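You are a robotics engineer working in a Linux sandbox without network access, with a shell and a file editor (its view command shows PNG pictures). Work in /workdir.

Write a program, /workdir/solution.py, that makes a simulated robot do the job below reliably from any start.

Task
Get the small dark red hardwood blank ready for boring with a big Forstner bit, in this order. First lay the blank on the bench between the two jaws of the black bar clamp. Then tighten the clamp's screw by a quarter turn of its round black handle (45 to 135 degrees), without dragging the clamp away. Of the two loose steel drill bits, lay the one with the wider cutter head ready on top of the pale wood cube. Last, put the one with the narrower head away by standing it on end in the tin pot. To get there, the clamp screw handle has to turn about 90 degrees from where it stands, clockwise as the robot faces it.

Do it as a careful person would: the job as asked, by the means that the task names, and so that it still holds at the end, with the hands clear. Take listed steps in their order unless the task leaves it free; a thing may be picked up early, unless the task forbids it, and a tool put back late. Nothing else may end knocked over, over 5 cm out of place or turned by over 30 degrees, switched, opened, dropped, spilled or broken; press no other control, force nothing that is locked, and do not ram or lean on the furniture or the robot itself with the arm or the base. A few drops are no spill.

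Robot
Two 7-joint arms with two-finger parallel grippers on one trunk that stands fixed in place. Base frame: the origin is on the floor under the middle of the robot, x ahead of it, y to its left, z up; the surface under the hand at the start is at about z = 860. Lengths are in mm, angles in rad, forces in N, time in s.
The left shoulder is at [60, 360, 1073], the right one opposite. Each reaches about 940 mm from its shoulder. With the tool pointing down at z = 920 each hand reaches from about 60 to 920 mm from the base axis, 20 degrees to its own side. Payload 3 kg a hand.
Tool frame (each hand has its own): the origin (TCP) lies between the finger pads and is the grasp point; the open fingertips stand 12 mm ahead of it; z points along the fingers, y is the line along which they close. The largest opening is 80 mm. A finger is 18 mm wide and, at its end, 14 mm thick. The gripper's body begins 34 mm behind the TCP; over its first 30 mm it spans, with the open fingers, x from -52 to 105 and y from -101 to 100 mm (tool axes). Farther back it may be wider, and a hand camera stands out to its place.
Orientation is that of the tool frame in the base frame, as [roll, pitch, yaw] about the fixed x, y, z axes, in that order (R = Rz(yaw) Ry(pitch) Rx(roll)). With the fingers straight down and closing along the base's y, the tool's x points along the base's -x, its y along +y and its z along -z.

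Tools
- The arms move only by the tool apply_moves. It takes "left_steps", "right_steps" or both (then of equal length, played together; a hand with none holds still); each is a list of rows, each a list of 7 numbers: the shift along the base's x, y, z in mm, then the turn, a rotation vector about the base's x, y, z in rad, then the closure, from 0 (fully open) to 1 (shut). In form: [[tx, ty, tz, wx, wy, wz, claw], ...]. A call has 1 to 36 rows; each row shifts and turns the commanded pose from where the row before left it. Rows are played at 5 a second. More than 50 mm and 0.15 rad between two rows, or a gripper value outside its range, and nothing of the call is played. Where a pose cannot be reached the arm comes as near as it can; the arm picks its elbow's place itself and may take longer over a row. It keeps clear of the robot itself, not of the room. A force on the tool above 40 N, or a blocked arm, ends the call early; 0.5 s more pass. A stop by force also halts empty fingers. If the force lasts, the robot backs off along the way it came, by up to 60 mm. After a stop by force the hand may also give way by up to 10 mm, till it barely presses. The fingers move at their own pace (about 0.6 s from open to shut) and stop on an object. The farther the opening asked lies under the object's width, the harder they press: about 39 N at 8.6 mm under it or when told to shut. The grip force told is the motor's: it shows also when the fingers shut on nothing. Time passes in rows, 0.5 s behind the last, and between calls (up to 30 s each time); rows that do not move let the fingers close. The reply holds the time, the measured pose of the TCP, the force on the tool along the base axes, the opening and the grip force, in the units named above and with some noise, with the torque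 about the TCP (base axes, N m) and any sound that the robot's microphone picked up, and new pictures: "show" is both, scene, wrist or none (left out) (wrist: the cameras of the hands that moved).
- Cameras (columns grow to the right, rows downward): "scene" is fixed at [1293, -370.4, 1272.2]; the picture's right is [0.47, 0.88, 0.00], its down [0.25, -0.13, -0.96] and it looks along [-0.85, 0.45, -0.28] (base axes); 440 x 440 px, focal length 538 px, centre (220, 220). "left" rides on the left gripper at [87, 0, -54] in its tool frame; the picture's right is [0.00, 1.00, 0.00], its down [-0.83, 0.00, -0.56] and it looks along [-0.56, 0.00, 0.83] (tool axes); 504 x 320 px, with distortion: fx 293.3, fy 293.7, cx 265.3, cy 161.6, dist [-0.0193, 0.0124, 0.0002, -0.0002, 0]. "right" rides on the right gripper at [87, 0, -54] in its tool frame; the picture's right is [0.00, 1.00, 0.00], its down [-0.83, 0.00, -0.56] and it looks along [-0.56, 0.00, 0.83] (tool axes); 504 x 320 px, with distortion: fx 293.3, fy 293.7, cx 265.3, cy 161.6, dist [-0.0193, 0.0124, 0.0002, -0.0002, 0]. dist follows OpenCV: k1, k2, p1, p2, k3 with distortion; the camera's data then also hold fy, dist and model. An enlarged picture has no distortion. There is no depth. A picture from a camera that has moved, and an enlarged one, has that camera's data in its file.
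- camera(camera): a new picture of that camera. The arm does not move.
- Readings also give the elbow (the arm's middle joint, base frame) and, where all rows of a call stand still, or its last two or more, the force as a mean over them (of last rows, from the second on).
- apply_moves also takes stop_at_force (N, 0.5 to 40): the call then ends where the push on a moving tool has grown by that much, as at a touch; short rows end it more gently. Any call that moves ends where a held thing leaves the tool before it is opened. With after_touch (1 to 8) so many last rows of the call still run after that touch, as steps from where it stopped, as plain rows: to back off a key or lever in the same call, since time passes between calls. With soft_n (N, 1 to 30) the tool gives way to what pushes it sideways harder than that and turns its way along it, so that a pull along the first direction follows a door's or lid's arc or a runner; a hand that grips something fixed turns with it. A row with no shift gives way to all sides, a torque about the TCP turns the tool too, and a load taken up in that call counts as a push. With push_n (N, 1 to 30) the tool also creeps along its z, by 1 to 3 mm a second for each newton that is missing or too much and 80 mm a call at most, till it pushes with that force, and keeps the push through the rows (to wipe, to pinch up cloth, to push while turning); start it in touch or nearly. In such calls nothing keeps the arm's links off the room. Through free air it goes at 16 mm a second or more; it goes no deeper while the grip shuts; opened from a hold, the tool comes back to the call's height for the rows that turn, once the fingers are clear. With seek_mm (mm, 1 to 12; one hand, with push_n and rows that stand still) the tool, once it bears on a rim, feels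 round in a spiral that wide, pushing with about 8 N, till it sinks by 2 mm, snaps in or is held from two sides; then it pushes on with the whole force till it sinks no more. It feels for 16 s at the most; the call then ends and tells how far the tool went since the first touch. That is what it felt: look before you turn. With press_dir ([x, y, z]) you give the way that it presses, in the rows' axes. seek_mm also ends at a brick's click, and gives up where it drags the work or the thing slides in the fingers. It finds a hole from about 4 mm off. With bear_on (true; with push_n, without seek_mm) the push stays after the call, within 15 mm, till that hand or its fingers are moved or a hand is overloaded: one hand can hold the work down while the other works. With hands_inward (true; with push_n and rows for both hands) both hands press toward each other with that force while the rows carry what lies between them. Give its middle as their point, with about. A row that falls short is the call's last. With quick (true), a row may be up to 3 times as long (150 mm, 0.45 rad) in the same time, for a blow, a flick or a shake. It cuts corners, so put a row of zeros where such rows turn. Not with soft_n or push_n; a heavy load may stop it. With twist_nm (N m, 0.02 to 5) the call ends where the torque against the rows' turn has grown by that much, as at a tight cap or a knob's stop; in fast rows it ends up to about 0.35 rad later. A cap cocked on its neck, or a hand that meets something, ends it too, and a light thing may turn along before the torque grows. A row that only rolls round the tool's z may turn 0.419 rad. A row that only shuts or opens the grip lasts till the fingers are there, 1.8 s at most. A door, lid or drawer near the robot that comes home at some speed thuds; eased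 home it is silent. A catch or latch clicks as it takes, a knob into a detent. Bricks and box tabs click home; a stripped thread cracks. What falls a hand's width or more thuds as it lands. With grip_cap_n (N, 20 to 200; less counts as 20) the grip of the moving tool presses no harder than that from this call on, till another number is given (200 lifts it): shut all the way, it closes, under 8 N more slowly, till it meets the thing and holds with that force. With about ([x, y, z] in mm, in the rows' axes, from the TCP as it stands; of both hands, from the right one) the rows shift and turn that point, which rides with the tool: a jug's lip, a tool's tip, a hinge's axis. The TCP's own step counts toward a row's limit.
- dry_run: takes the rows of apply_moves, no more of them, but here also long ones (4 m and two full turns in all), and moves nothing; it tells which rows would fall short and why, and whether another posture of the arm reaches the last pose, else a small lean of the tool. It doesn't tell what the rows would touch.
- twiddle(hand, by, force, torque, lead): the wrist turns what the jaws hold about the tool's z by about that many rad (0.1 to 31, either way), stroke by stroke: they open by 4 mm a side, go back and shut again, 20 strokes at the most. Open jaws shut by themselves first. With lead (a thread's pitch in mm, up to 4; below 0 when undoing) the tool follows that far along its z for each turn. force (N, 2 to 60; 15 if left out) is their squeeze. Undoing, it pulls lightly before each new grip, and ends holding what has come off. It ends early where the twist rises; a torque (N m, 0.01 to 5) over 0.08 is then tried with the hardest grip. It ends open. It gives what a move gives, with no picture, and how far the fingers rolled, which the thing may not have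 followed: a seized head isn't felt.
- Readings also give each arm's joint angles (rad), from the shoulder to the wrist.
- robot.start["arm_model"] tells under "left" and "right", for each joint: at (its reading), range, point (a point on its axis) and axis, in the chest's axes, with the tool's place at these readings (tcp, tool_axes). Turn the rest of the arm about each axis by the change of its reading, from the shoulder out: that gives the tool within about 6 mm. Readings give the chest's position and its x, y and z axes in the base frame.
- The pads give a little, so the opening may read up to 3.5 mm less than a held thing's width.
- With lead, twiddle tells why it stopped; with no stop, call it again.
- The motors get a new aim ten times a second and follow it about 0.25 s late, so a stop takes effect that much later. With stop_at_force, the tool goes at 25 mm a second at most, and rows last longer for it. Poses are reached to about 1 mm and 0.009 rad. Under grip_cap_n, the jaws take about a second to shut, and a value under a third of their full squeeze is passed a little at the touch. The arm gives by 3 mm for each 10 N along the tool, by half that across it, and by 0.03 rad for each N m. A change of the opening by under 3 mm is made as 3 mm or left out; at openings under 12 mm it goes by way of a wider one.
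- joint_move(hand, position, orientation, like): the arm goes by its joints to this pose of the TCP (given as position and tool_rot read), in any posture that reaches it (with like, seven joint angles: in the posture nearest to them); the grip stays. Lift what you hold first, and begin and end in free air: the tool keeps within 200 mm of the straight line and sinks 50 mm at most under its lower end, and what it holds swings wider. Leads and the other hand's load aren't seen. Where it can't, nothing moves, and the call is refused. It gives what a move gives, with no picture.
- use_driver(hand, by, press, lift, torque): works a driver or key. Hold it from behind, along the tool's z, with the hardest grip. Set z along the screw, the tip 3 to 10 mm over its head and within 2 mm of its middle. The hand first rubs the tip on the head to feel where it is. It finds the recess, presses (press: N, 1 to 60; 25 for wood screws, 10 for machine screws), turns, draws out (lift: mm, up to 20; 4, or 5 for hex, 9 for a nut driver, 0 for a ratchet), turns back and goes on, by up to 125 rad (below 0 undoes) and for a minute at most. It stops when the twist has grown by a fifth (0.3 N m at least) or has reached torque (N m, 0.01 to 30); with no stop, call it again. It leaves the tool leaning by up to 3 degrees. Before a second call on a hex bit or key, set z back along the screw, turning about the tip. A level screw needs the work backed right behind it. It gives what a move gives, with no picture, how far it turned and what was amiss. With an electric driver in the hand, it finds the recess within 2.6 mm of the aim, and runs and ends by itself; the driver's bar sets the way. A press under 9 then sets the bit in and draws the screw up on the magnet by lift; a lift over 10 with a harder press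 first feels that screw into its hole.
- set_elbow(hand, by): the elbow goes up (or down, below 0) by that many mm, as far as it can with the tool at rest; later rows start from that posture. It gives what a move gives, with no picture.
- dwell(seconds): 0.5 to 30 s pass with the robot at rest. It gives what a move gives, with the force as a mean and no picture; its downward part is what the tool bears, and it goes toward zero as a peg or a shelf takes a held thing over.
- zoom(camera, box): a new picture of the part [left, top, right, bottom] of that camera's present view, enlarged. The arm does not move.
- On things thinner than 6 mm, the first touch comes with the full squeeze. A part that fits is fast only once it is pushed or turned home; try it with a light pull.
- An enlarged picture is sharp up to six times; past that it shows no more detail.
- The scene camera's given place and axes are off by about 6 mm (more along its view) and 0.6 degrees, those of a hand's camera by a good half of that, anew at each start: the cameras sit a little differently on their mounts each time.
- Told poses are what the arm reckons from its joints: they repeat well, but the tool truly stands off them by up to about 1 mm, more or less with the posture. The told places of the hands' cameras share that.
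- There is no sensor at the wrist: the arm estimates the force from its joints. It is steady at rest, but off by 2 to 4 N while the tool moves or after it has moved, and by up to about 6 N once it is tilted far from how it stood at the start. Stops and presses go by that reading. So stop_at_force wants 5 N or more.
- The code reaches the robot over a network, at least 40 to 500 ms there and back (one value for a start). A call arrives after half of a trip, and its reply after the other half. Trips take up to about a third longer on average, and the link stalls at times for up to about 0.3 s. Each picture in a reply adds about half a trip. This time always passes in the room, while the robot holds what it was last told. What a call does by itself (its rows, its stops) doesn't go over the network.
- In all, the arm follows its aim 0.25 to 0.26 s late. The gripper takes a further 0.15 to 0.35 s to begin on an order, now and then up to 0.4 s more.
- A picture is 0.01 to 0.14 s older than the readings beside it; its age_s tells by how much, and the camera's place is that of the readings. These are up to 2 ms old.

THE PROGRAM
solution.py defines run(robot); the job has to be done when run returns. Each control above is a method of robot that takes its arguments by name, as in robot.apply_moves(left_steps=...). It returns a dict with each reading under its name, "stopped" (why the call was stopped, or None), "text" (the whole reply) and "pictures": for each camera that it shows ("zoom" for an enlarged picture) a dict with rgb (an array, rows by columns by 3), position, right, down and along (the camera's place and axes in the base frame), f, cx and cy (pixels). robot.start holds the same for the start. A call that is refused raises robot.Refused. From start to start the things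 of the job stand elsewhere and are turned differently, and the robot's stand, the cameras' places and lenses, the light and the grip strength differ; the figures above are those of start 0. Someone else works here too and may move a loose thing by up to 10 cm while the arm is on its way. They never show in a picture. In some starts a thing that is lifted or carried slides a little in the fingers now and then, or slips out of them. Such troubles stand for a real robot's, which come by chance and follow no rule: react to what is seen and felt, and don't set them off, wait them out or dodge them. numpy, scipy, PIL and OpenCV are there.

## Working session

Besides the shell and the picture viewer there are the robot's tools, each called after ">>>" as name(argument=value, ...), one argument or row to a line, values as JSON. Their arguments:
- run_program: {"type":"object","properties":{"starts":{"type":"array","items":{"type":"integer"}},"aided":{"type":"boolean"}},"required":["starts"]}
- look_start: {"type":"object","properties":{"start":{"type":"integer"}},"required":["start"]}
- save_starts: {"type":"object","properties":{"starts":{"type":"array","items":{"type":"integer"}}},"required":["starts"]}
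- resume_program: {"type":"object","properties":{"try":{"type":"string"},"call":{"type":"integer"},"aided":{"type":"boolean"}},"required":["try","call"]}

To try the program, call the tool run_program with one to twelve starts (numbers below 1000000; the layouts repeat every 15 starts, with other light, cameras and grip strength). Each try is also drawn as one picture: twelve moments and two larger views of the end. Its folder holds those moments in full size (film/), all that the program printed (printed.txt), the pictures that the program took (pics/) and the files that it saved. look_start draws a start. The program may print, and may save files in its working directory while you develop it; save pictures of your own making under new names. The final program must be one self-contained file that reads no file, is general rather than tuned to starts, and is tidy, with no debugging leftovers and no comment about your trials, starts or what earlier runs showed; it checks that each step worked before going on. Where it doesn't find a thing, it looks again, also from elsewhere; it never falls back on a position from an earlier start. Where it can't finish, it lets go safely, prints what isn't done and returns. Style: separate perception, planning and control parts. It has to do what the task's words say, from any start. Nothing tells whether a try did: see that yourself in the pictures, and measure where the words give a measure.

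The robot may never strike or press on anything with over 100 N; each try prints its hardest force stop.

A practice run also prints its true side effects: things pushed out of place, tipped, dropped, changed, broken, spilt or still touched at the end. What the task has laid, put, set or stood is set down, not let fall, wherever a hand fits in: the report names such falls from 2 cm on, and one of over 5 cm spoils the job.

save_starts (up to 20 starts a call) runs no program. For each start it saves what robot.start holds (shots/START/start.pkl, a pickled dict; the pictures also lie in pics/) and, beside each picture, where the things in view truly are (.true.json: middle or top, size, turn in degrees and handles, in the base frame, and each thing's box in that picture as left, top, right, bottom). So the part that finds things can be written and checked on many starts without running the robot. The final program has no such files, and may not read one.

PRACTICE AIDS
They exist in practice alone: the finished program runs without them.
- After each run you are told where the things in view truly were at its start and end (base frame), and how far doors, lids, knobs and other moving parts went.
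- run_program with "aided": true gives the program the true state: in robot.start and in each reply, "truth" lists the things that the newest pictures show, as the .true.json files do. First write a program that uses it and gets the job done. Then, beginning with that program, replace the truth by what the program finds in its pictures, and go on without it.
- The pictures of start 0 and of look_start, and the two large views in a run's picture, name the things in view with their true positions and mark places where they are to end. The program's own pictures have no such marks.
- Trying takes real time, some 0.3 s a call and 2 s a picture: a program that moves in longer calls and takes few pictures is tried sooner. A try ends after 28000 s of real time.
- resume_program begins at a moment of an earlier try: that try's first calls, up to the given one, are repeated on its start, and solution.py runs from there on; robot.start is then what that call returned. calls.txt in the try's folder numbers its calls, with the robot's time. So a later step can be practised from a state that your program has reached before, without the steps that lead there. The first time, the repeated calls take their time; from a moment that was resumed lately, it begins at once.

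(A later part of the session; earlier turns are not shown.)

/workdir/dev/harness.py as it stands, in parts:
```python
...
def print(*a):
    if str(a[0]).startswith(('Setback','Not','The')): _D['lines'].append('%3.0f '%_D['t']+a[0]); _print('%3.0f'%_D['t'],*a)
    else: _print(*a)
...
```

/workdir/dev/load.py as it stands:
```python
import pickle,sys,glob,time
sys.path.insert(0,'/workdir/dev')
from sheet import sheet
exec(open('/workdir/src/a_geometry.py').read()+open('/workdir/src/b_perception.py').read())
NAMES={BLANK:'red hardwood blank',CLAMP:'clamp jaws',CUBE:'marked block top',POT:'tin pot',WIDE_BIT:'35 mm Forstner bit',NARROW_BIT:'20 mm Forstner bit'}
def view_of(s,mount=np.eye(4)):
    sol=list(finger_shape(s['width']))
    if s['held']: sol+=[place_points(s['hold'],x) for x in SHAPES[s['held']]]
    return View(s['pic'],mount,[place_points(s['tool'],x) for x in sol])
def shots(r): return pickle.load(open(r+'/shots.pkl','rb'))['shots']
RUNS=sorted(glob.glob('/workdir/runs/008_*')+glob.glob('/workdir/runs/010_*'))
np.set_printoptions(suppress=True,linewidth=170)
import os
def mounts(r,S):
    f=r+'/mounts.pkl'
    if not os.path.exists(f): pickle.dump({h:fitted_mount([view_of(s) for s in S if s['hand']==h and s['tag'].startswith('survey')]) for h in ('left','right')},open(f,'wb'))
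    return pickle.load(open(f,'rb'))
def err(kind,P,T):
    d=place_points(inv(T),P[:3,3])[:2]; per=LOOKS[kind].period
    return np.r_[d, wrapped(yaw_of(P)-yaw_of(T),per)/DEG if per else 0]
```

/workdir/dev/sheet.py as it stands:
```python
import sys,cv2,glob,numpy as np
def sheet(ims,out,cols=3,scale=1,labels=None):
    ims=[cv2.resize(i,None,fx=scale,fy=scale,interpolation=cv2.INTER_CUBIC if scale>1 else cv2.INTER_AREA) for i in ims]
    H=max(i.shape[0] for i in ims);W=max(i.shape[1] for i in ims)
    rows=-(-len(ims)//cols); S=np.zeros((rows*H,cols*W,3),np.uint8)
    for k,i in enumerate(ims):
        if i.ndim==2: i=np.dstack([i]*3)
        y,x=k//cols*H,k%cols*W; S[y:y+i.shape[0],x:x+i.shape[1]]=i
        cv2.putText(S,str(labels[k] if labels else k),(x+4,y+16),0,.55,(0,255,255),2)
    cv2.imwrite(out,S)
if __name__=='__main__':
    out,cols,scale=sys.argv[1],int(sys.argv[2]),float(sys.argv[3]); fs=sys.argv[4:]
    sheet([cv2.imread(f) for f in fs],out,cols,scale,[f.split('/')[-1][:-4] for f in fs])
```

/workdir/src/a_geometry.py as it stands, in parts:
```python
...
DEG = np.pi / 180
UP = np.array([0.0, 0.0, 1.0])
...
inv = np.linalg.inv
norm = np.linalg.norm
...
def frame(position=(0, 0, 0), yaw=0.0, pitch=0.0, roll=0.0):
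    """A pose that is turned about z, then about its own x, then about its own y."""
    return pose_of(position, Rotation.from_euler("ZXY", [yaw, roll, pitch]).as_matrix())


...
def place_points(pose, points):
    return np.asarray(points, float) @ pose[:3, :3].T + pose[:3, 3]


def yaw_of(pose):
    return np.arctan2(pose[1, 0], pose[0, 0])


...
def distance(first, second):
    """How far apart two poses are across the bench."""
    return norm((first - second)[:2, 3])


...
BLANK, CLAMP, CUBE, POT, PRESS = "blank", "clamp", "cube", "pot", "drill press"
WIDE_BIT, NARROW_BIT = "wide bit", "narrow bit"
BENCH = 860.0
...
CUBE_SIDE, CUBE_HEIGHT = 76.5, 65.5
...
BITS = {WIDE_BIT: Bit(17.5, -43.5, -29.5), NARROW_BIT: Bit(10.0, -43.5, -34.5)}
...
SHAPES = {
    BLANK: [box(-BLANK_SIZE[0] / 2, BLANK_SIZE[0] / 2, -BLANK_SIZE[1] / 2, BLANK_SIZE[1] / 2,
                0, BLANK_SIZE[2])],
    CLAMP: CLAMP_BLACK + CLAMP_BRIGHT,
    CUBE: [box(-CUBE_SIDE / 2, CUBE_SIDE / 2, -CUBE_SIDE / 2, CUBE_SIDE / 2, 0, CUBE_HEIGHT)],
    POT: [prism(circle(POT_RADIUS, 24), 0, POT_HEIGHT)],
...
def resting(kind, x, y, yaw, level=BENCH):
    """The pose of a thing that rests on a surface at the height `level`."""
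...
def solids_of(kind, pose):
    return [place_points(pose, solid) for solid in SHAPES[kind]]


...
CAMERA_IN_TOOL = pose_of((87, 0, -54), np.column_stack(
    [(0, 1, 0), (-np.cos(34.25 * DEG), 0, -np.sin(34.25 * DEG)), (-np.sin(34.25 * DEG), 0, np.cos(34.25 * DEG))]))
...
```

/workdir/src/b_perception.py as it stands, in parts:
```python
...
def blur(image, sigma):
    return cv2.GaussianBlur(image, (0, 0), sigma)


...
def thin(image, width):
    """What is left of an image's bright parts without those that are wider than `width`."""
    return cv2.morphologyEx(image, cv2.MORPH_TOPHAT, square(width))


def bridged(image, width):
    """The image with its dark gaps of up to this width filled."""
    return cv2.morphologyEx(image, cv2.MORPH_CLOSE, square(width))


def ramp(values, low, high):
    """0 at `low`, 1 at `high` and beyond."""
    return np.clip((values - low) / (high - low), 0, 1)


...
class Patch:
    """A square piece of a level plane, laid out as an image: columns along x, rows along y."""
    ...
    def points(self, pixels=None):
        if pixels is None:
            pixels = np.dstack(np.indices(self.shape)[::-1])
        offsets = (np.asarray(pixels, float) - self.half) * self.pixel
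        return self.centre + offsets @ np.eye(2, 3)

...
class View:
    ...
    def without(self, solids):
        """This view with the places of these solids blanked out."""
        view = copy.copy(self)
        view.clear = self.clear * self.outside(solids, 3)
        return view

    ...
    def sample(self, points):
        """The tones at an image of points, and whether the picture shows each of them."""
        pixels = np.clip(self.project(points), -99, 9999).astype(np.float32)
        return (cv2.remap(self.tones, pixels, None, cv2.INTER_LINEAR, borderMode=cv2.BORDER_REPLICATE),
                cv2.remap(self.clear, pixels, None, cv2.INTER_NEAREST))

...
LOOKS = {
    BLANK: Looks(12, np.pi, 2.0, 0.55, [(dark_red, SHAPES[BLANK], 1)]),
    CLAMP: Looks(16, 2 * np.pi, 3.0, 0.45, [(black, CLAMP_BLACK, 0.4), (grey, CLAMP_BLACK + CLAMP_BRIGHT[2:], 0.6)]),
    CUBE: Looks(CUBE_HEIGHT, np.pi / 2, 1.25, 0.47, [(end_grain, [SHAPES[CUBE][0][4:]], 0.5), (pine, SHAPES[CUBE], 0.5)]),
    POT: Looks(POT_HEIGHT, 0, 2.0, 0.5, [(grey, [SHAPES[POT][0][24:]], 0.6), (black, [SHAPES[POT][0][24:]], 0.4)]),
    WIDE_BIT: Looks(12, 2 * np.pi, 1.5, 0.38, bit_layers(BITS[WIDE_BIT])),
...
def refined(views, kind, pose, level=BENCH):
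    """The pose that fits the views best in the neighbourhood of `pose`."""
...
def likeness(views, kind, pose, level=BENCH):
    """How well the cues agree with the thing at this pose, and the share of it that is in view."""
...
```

View /tmp/a.png

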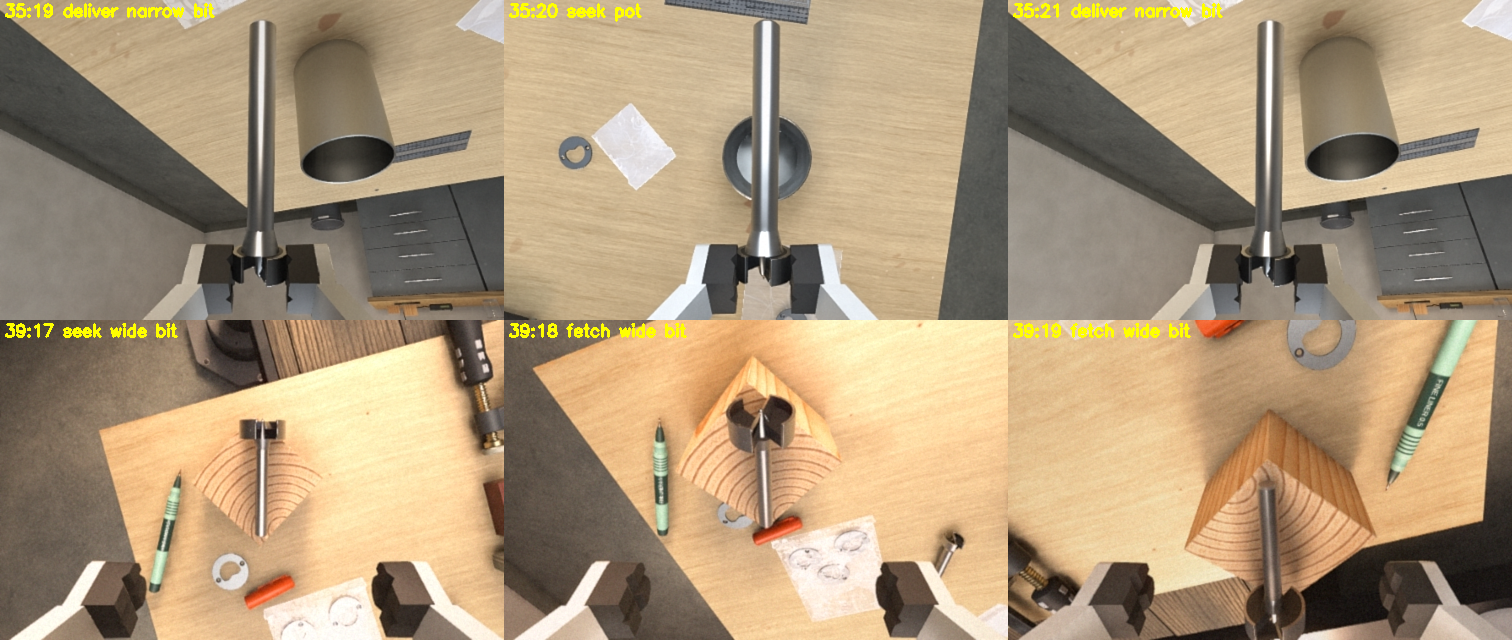

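```bash
cd /workdir; cat >> dev/load.py <<'E'

def run_of(st): return sorted(glob.glob('/workdir/runs/*_start%s'%st))[-1]
def vw(S,i):
    s=S[i]; m=[x['mount'] for x in S if x['hand']==s['hand']][-1]
    return view_of(s,m)
E
cat > dev/cue2.py <<'E'
exec(open('dev/load.py').read())
ims=[]
for a in sys.argv[1:]:
    k,st,i=a.split(':'); kind=[n for n in NAMES if n.startswith(k)][0]; S=shots(run_of(st)); v=vw(S,int(i)); t=S[int(i)]['truth'][NAMES[kind]]; c=t.get('centre',t.get('top'))
    L=LOOKS[kind]; p=Patch((c[0],c[1],BENCH+L.height),150*L.pixel/2,L.pixel/2)
    tones,shown=v.sample(p.points()); row=[np.clip(128+tones[...,0]*100,0,255),np.clip(128+tones[...,1]*400,0,255),np.clip(128+tones[...,2]*400,0,255)]
    row+=[cue(tones,p.pixel)*255*(.3+.7*shown) for cue,_,_ in L.layers]+[tones[...,0]*0]*(2-len(L.layers))
    ims+=[r.astype(np.uint8) for r in row]
sheet(ims,'/tmp/a.png',5,1)
E
python3 dev/cue2.py pot:35:19 cube:39:16 cube:39:17 cube:34:17; python3 - <<'E'
import pickle
L=pickle.load(open('/workdir/runs/013_start41/shots.pkl','rb'))['log']
for n,k,r in L:
    if 252<r.get('time',0)<255: print(n,r['text'][:420], r['left_joint angles'])
E
```

```text
apply_moves time: 253.5
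left_position: [486.2, -167.3, 1071.5]
left_tool_rot: [-3.136, -0.592, 0.916]
left_ft_force: [-0.8, 0.0, -0.6]
left_ft_torque: [0.17, -0.13, -0.17]
left_width: 79.8
left_grip_force: 0.2
left_joint angles: [1.379, 0.604, -0.471, 1.311, -0.302, 1.477, -1.21]
left_elbow: [142.9, 132.0, 1291.0]
left hand out of reach, approached as far as the arm can: row 7 (row 7: the arm would meet the other arm; short by 9 [1.379, 0.604, -0.471, 1.311, -0.302, 1.477, -1.21]
```

View /tmp/a.png

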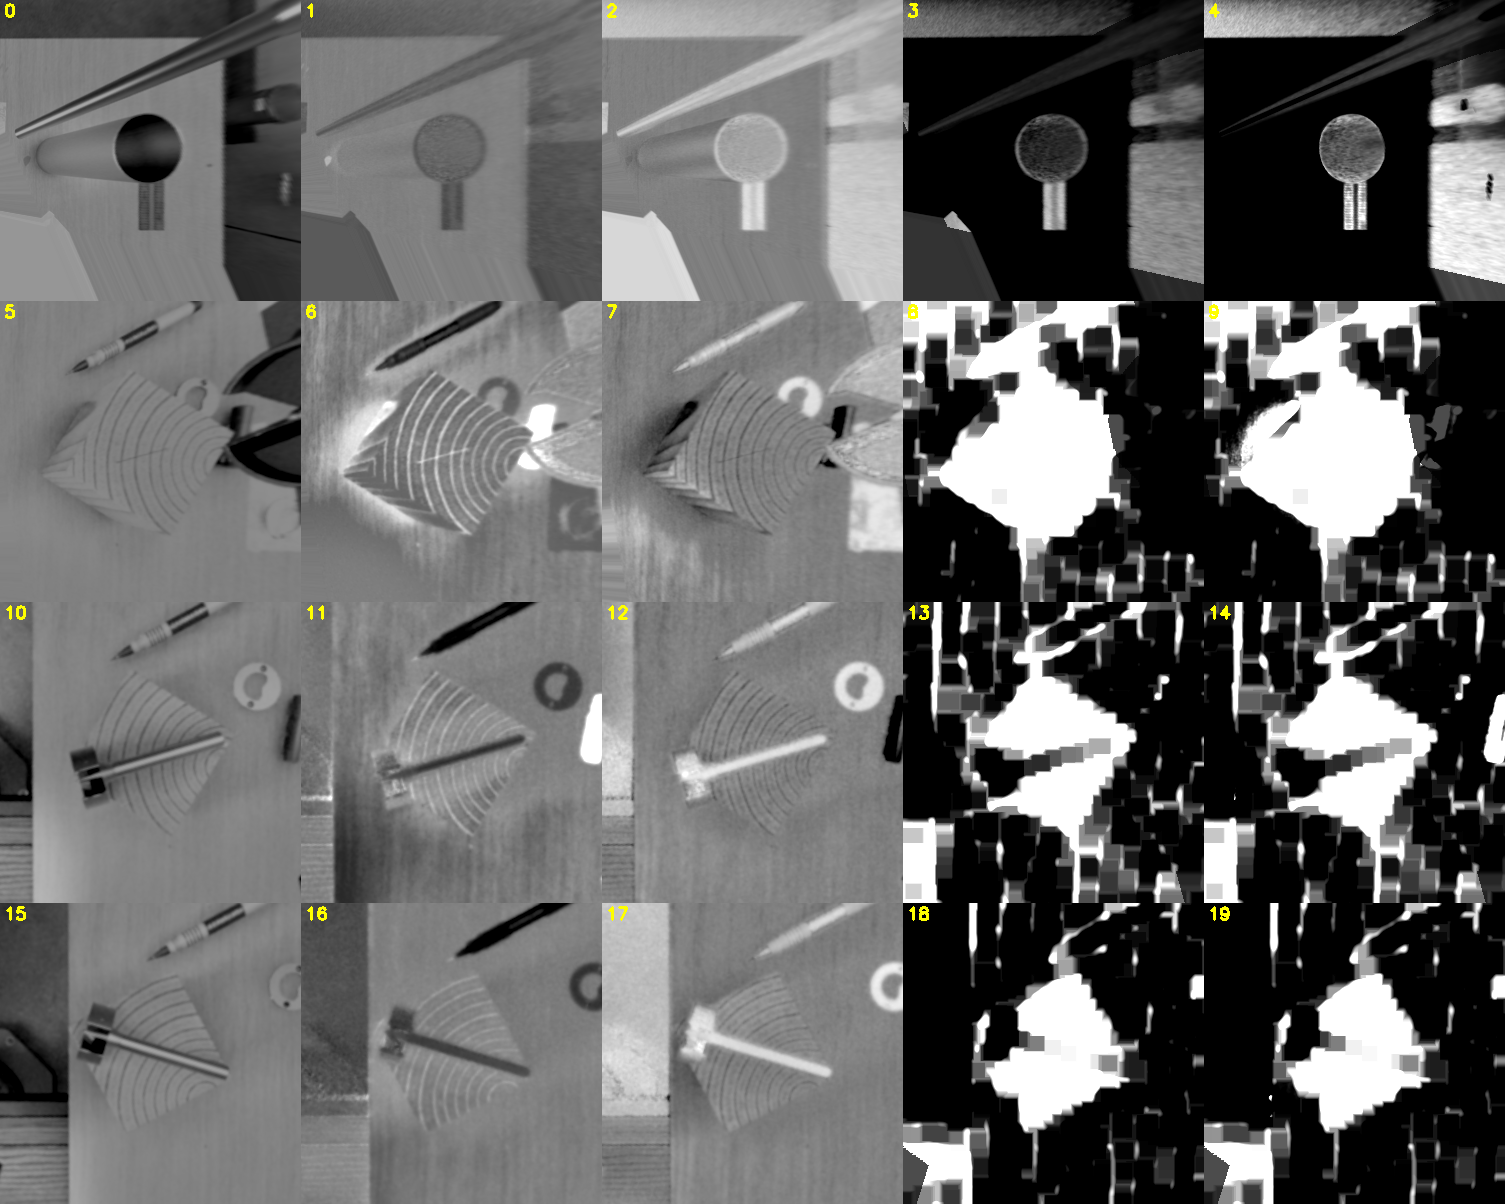

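```bash
cd /workdir; cat > dev/cases.py <<'E'
# cases: (run, index, class, view, true pose, level) for a kind, with all other things masked by their true poses
exec(open('/workdir/dev/load.py').read())
def truth_things(S,i):
    out={}
    for k,n in NAMES.items():
        s=S[i]; t=s['truth'].get(n) or next((x['truth'][n] for x in S[i:] if n in x['truth']),None)
        if s['held']==k or t is None: continue
        if n not in s['seen'] and k in (BLANK,*BITS) and i>6: 
            if k in s['things']: out[k]=s['things'][k]
            continue
        c=t.get('centre',t.get('top')); y=t['yaw']*DEG+np.pi*(k==CLAMP); lev=BENCH
        if k in BITS:
            if c[2]>900 and k==NARROW_BIT: continue
            lev=BENCH+CUBE_HEIGHT*(c[2]>920)
            known=[x['things'][k] for x in S[i:]+S[i::-1] if k in x['things'] and norm(x['things'][k][:3,3]-c)<7]
            if not known: continue
            y=yaw_of(known[0])
        out[k]=resting(k,c[0],c[1],y,lev)@frame((0,-2*(k==CLAMP),0))
    return out
ALL=RUNS+sorted(r for r in glob.glob('/workdir/runs/0[1-9]*') if r.split('/')[-1]>='012' and os.path.exists(r+'/shots.pkl'))
def cases(kind,runs=None,least=.75,most=30):
    for r in runs or ALL:
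        S=shots(r); M=mounts(r,S) if 'mount' not in S[0] else {h:[x['mount'] for x in S if x['hand']==h][-1] for h in ('left','right')}
        for i,s in enumerate(S[:most]):
            if s['pic']['f']>400 or s['tag']=='half pot' or s['tag']=='put narrow bit': continue
            T=truth_things(S,i)
            if kind not in T: continue
            P=T[kind]; lev=BENCH+CUBE_HEIGHT*(P[2,3]>920)
            cam=s['tool']@CAMERA_IN_TOOL; c=place_points(inv(cam),P[:3,3]+UP*LOOKS[kind].height*(kind not in BITS))
            if c[2]<50 or abs(c[0]/c[2])>.8 or abs(c[1]/c[2])>.5: continue
            v=view_of(s,M[s['hand']]).without([x for k in T if k!=kind and not (k==CUBE and lev>BENCH) for x in solids_of(k,T[k])])
            if likeness([v],kind,P,lev)[1]<least: continue
            v.tones=v.tones.astype(np.float16).astype(np.float32)
            yield r.split('start')[1]+':%d'%i,('far' if c[2]>290 else 'near'),v,P,lev
def compare(kind,variants,C,fit=False):
    base=LOOKS[kind]
    for name,layers in variants.items():
        LOOKS[kind]=base._replace(layers=layers); line=name.ljust(12)
        for cl in ('near','far'):
            R=[]
            for tag,c,v,P,lev in C:
                if c!=cl: continue
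                Q=refined([v],kind,P,lev) if fit else P
                R.append((likeness([v],kind,Q,lev)[0],distance(P,Q),tag))
            R.sort(); a=np.array([x[:2] for x in R]); w=max(R,key=lambda x:x[1])
            line+=' | %s %d %s %s'%(cl,len(R),np.percentile(a[:,0],[0,10,50]).round(2),R[0][2])+(' err %s %s'%(np.percentile(a[:,1],[50,90,100]).round(1),w[2]) if fit else '')
        print(line,flush=True)
    LOOKS[kind]=base
E
cat > dev/v_cube.py <<'E'
exec(open('dev/cases.py').read())
C=list(cases(CUBE,least=.6))
def mk(mode,k=1.5,lo=.011,span=2.2):
    def eg(tones,pixel):
        light, red, blue = cv2.split(tones)
        pale = ramp(light, -0.6, -0.35) * ramp(-blue, -0.15, -0.08) * ramp(blue, -0.3, -0.15)
        T=lambda x: thin(blur(x,.6/pixel),5/pixel)
        if mode=='mix': lines=T(red-blue/2-light/4)
        if mode=='min': lines=np.minimum(T(red-blue/2-light/4),T(-light+red/3)*.7)
        if mode=='light': lines=T(-light+red/3-blue/2)*.6
        if mode=='min2': lines=np.minimum(T(red-blue/2)*1.3,T(-light)*.8)
        lines=blur(np.minimum(lines,.1)*pale,1.5/pixel); b=bridged(lines,9/pixel)
        t=max(lo,k*np.percentile(b[pale>.9],35)) if k and (pale>.9).any() else lo
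        return ramp(b,t,t*span)
    def pn(tones,pixel):
        orange = ramp(tones[..., 1] - tones[..., 2], 0.12, 0.3) * ramp(-tones[..., 2], 0.03, 0.12)
        return np.maximum(eg(tones, pixel), orange)
    return [(eg, [SHAPES[CUBE][0][4:]], 0.5), (pn, SHAPES[CUBE], 0.5)]
if __name__=='__main__':
  V={'base':LOOKS[CUBE].layers}
  for m in ('mix','min','min2','light'):
    for k in (0,1.3,1.8): V['%s %.1f'%(m,k)]=mk(m,k)
  compare(CUBE,V,C)
E
cat > dev/v_pot.py <<'E'
exec(open('dev/cases.py').read())
C=list(cases(POT,least=.6))
top=[SHAPES[POT][0][24:]]
def tin(a,b): return lambda t,p: ramp(t[...,2],a,b)*ramp(t[...,1],-.4,-.25)
def tin2(a,b): return lambda t,p: ramp(t[...,2]-t[...,1]/2,a,b)
def either(a,b): return lambda t,p: np.maximum(ramp(t[...,2],a,b),ramp(-t[...,0],.6,1.0))
V={'base':LOOKS[POT].layers}
for a,b in ((.03,.15),(.05,.2),(.06,.12)):
    V['tin %s'%b]=[(tin(a,b),top,.6),(black,top,.4)]; V['tin2 %s'%b]=[(tin2(a,b+.04),top,.6),(black,top,.4)]; V['eith %s'%b]=[(either(a,b),top,.6),(black,top,.4)]
compare(POT,V,C,True)
E
(python3 dev/v_cube.py > /tmp/o0 2>&1 & python3 dev/v_pot.py > /tmp/o1 2>&1; wait; cat /tmp/o0 /tmp/o1)
```

```text
base         | near 56 [0.58 0.66 0.86] 39:24 | far 34 [0.3  0.66 0.79] 39:4
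mix 0.0      | near 56 [0.57 0.66 0.86] 39:24 | far 34 [0.29 0.65 0.79] 39:4
mix 1.3      | near 56 [0.22 0.7  0.86] 16:6 | far 34 [0.29 0.65 0.79] 39:4
mix 1.8      | near 56 [0.05 0.67 0.86] 16:6 | far 34 [0.29 0.65 0.79] 39:4
min 0.0      | near 56 [0.59 0.7  0.87] 21:6 | far 34 [0.29 0.62 0.77] 39:4
min 1.3      | near 56 [0.21 0.69 0.87] 16:6 | far 34 [0.29 0.62 0.77] 39:4
min 1.8      | near 56 [0.04 0.7  0.87] 16:6 | far 34 [0.29 0.62 0.77] 39:4
min2 0.0     | near 56 [0.49 0.73 0.86] 21:6 | far 34 [0.28 0.49 0.7 ] 39:4
min2 1.3     | near 56 [0.33 0.72 0.86] 16:6 | far 34 [0.28 0.49 0.7 ] 39:4
min2 1.8     | near 56 [0.11 0.71 0.86] 16:6 | far 34 [0.28 0.49 0.7 ] 39:4
light 0.0    | near 56 [0.6  0.68 0.8 ] 39:24 | far 34 [0.22 0.6  0.74] 39:4
light 1.3    | near 56 [0.16 0.65 0.82] 16:6 | far 34 [0.22 0.6  0.74] 39:4
light 1.8    | near 56 [0.01 0.65 0.84] 16:6 | far 34 [0.22 0.6  0.74] 39:4
base         | near 38 [0.45 0.48 0.75] 35:21 err [1.6 2.5 3.2] 33:1 | far 25 [0.68 0.74 0.82] 39:3 err [1.4 2.4 3.8] 35:2
tin 0.15     | near 38 [0.68 0.7  0.8 ] 35:21 err [1.5 2.7 3.2] 33:1 | far 25 [0.75 0.8  0.87] 23:5 err [1.1 2.1 3.3] 35:2
tin2 0.15    | near 38 [0.71 0.73 0.8 ] 35:21 err [1.5 2.6 3.2] 33:1 | far 25 [0.74 0.77 0.87] 39:3 err [1.2 2.1 3.3] 35:2
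eith 0.15    | near 38 [0.74 0.75 0.8 ] 35:21 err [1.5 2.5 3.2] 33:1 | far 25 [0.75 0.8  0.88] 23:5 err [1.1 2.1 3.4] 35:2
tin 0.2      | near 38 [0.53 0.57 0.78] 35:21 err [1.4 2.6 3.1] 33:1 | far 25 [0.74 0.76 0.84] 23:5 err [1.2 2.2 3.4] 35:2
tin2 0.2     | near 38 [0.63 0.65 0.79] 35:21 err [1.4 2.5 3.1] 33:1 | far 25 [0.69 0.76 0.85] 39:3 err [1.2 2.2 3.4] 35:2
eith 0.2     | near 38 [0.7  0.71 0.8 ] 35:21 err [1.5 2.5 3.9] 37:19 | far 25 [0.74 0.79 0.86] 23:5 err [1.2 2.2 4. ] 35:2
tin 0.12     | near 38 [0.65 0.69 0.8 ] 35:21 err [1.5 2.7 3.3] 33:1 | far 25 [0.75 0.78 0.87] 23:5 err [1.2 2.1 3.6] 35:2
tin2 0.12    | near 38 [0.69 0.73 0.8 ] 4:25 err [1.5 2.6 3.3] 33:1 | far 25 [0.68 0.76 0.87] 39:3 err [1.2 2.1 3.5] 35:2
eith 0.12    | near 38 [0.74 0.75 0.8 ] 35:21 err [1.5 2.6 3.3] 33:1 | far 25 [0.75 0.8  0.88] 23:5 err [1.2 2.1 3.6] 35:2
```

```bash
cd /workdir; for s in 30 31 33 37 41 43; do echo "== $s"; awk '/STAGE fetch wide/{f=1} /STAGE fetch narrow/{f=0} f' runs/013_start$s/trace.txt | grep -E "found|in hand|touched [0-9]|best_plan" | tail -7 | cut -c5-100; done; grep -h "in hand narrow" runs/013_start{30,31,33,37,41,43}/trace.txt;  python3 - <<'E'
exec(open('dev/load.py').read())
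for s in (30,31,33,37,41,43):
    S=shots(run_of(s)); print(s,S[-1]['truth']['20 mm Forstner bit']['tilt'],S[21]['truth']['20 mm Forstner bit']['tilt'],end=' | ')
E
```

```text
== 30
  found wide bit [507.  59. 873.] -31 err [-0.7  0.6]
    best_plan right cost 6.8 [-42.   0.   7.] [ 0.64 -0.   -0.77] w35 o53 0.7s
  in hand wide bit [ 3.3  0.3 -1.2] tilt 99 width 33.4
  found cube [464. -56. 860.] 61 err [-1.2 -0.3]
  touched 8.7
  found cube [464. -57. 860.] 62 err [-1.1 -1. ]
  found wide bit [469. -55. 938.] 16 err [-1.3 -0.9]
== 31
  found wide bit [557.  10. 873.] -32 err [-1.   1.5]
    best_plan right cost 6.9 [-42.   0.   7.] [ 0.64 -0.   -0.77] w35 o53 0.6s
  in hand wide bit [ 1.8 -1.3 -2.7] tilt 101 width 33.5
  found cube [ 515. -107.  860.] 62 err [ 0.3 -0.7]
  touched 8.3
  found cube [ 515. -107.  860.] 63 err [ 0.2 -0.6]
  found wide bit [ 520. -107.  938.] 16 err [-1.9  0.1]
== 33
  found wide bit [607. -41. 873.] -32 err [-1.3  1.3]
    best_plan right cost 6.1 [-40.   0.   8.] [ 0.41 -0.   -0.91] w35 o53 0.9s
  in hand wide bit [ 2.1 -0.7 -0. ] tilt 99 width 33.5
  found cube [ 568. -153.  860.] 65 err [3.2 3.4]
  touched 7.5
  found cube [ 564. -156.  860.] 61 err [-0.9  0.3]
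  found wide bit [ 574. -150.  938.] 19 err [-1.2  0.3]
== 37
  found wide bit [556.   8. 873.] -31 err [-2.1 -0.3]
    best_plan right cost 8.3 [-38.   2.   8.] [ 0.16 -0.21 -0.96] w35 o53 0.9s
  in hand wide bit [ 2.1 -0.1  0.4] tilt 99 width 34.0
  found cube [ 488. -100.  860.] 0 err [ 0.4 -0.4]
  touched 6.7
  found cube [ 487. -101.  860.] 2 err [-1.1 -0.9]
  found wide bit [491. -96. 938.] 42 err [-2.2 -0.4]
== 41
  found wide bit [507. -42. 873.] -30 err [-0.5 -0.3]
    best_plan right cost 5.2 [-37.   0.   6.] [ 0.16  0.   -0.99] w35 o53 0.9s
  in hand wide bit [ 0.6 -0.3 -1.3] tilt 99 width 33.4
  found cube [ 505. -144.  860.] 85 err [-0.8 -0.5]
  touched 8.6
  found cube [ 506. -145.  860.] 84 err [ 0.2 -1. ]
  found wide bit [ 509. -142.  938.] 39 err [-0.3 -1.2]
== 43
  found wide bit [607. -42. 873.] -32 err [-0.8  0.3]
    best_plan right cost 6.2 [-40.   0.   8.] [ 0.41 -0.   -0.91] w35 o53 1.0s
  in hand wide bit [ 1.7  0.8 -0.8] tilt 99 width 33.4
  found cube [ 568. -153.  860.] 66 err [3.1 2.9]
  touched 9.2
  found cube [ 563. -157.  860.] 60 err [-2.3 -0.8]
  found wide bit [ 573. -152.  938.] 22 err [-0.8 -1.6]
229   in hand narrow bit [ 2.5 -1.  -3.2] tilt 153 width 18.6
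234   in hand narrow bit [ 2.4 -0.2 -3.9] tilt 176 width 18.6
231   in hand narrow bit [ 2.1 -0.4 -3.2] tilt 133 width 18.7
236   in hand narrow bit [ 0.6  0.1 -4.2] tilt 175 width 18.7
240   in hand narrow bit [ 1.   0.4 -0.3] tilt 139 width 18.8
244   in hand narrow bit [ 0.9  0.5 -0.4] tilt 179 width 18.8
270   in hand narrow bit [ 2.1 -1.4 -0.2] tilt 159 width 18.6
276   in hand narrow bit [ 3.3 -1.2  0.5] tilt 179 width 18.6
230   in hand narrow bit [1.1 0.  0.1] tilt 129 width 18.6
234   in hand narrow bit [1.5 1.2 0.5] tilt 179 width 18.6
252   in hand narrow bit [ 0.5 -0.  -0.9] tilt 141 width 18.7
257   in hand narrow bit [ 2.7  0.2 -3.8] tilt 175 width 18.7
30 158 158 | 31 180 180 | 33 180 180 | 37 180 180 | 41 180 180 | 43 155 155 | 
```

```bash
cd /workdir && ls -la . src dev && wc -l src/* dev/harness.py && cat build.sh
```

```text
.:
total 112
drwxr-xr-x  8 agent agent  4096 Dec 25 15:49 .
drwxr-xr-x 22 root  root   4096 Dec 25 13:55 ..
-rwxr-xr-x  1 agent agent   232 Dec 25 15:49 build.sh
drwxr-xr-x  2 agent agent  4096 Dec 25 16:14 dev
drwxr-xr-x  2 agent agent  4096 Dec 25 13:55 pics
drwxr-xr-x 28 agent agent  4096 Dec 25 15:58 runs
drwxr-xr-x 17 agent agent  4096 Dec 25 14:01 shots
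-rw-r--r--  1 agent agent 76408 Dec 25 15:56 solution.py
drwxr-xr-x  2 agent agent  4096 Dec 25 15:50 src
drwxr-xr-x  3 agent agent  4096 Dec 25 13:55 start0

dev:
total 18864
drwxr-xr-x 2 agent agent    4096 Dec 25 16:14 .
drwxr-xr-x 8 agent agent    4096 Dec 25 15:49 ..
-rw-r--r-- 1 agent agent    2019 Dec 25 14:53 armtest.py
-rw-r--r-- 1 agent agent    1303 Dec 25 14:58 armtest2.py
-rw-r--r-- 1 agent agent    2109 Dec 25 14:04 base.py
-rw-r--r-- 1 agent agent     629 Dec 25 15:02 cal.py
-rw-r--r-- 1 agent agent    2837 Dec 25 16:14 cases.py
-rw-r--r-- 1 agent agent    7265 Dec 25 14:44 collect.py
-rw-r--r-- 1 agent agent   26424 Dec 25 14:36 collect_built.py
-rw-r--r-- 1 agent agent    1009 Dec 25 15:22 cue.py
-rw-r--r-- 1 agent agent     647 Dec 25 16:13 cue2.py
-rw-r--r-- 1 agent agent    1154 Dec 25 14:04 e1.py
-rw-r--r-- 1 agent agent    1836 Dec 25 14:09 e2.py
-rw-r--r-- 1 agent agent    2515 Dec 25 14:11 e3.py
-rw-r--r-- 1 agent agent    1944 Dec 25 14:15 e4.py
-rw-r--r-- 1 agent agent    1048 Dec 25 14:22 e5.py
-rw-r--r-- 1 agent agent     438 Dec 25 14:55 e6.py
-rw-r--r-- 1 agent agent    1116 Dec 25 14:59 feat.py
-rw-r--r-- 1 agent agent    4676 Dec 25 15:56 harness.py
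-rw-r--r-- 1 agent agent     476 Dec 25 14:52 jl.py
-rw-r--r-- 1 agent agent     820 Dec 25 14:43 lay.py
-rw-r--r-- 1 agent agent    1344 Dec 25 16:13 load.py
-rw-r--r-- 1 agent agent 3393440 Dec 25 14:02 m0.png
-rw-r--r-- 1 agent agent 3481834 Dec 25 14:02 m1.png
-rw-r--r-- 1 agent agent    1848 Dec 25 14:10 m1.py
-rw-r--r-- 1 agent agent 1716359 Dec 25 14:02 m2.png
-rw-r--r-- 1 agent agent     505 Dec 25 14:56 m2.py
-rw-r--r-- 1 agent agent     500 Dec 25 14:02 mont.py
-rw-r--r-- 1 agent agent     504 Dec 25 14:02 mont2.py
-rw-r--r-- 1 agent agent    2018 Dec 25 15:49 plantest.py
-rw-r--r-- 1 agent agent     507 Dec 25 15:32 potv.py
-rw-r--r-- 1 agent agent     565 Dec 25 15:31 prof.py
-rw-r--r-- 1 agent agent 1130076 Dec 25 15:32 s.png
-rw-r--r-- 1 agent agent 2180519 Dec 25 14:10 s2.png
-rw-r--r-- 1 agent agent     781 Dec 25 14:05 sheet.py
-rw-r--r-- 1 agent agent     441 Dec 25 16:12 show.py
-rw-r--r-- 1 agent agent     705 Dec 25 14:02 sum.py
-rw-r--r-- 1 agent agent     490 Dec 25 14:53 surv.py
-rw-r--r-- 1 agent agent     718 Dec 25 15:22 t1.py
-rw-r--r-- 1 agent agent    1324 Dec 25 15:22 t2.py
-rw-r--r-- 1 agent agent    1555 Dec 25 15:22 t3.py
-rw-r--r-- 1 agent agent     534 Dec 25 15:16 t3a.txt
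-rw-r--r-- 1 agent agent     588 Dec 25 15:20 t3b.txt
-rw-r--r-- 1 agent agent    1242 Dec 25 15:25 t4.py
-rw-r--r-- 1 agent agent     200 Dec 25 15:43 t5.py
-rw-r--r-- 1 agent agent     472 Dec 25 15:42 t6.py
-rw-r--r-- 1 agent agent     872 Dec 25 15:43 t7.py
-rw-r--r-- 1 agent agent    1195 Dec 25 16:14 v_cube.py
-rw-r--r-- 1 agent agent     575 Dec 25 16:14 v_pot.py
-rw-r--r-- 1 agent agent     440 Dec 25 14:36 view.py
-rw-r--r-- 1 agent agent 3747376 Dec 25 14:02 w0.png
-rw-r--r-- 1 agent agent 3434554 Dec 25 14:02 w1.png

src:
total 88
drwxr-xr-x 2 agent agent  4096 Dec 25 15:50 .
drwxr-xr-x 8 agent agent  4096 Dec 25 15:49 ..
-rw-r--r-- 1 agent agent  7844 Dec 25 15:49 a_geometry.py
-rw-r--r-- 1 agent agent 21383 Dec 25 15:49 b_perception.py
-rw-r--r-- 1 agent agent 21931 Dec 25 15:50 c_planning.py
-rw-r--r-- 1 agent agent 20574 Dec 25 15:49 d_control.py
  198 src/a_geometry.py
  456 src/b_perception.py
  419 src/c_planning.py
  464 src/d_control.py
   74 dev/harness.py
 1611 total
#!/bin/sh
cd /workdir
cat src/a_geometry.py src/b_perception.py src/c_planning.py src/d_control.py > solution.py
[ "$1" = dev ] && cat dev/harness.py >> solution.py
python3 -c "exec(open('solution.py').read())" && wc -l solution.py
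```

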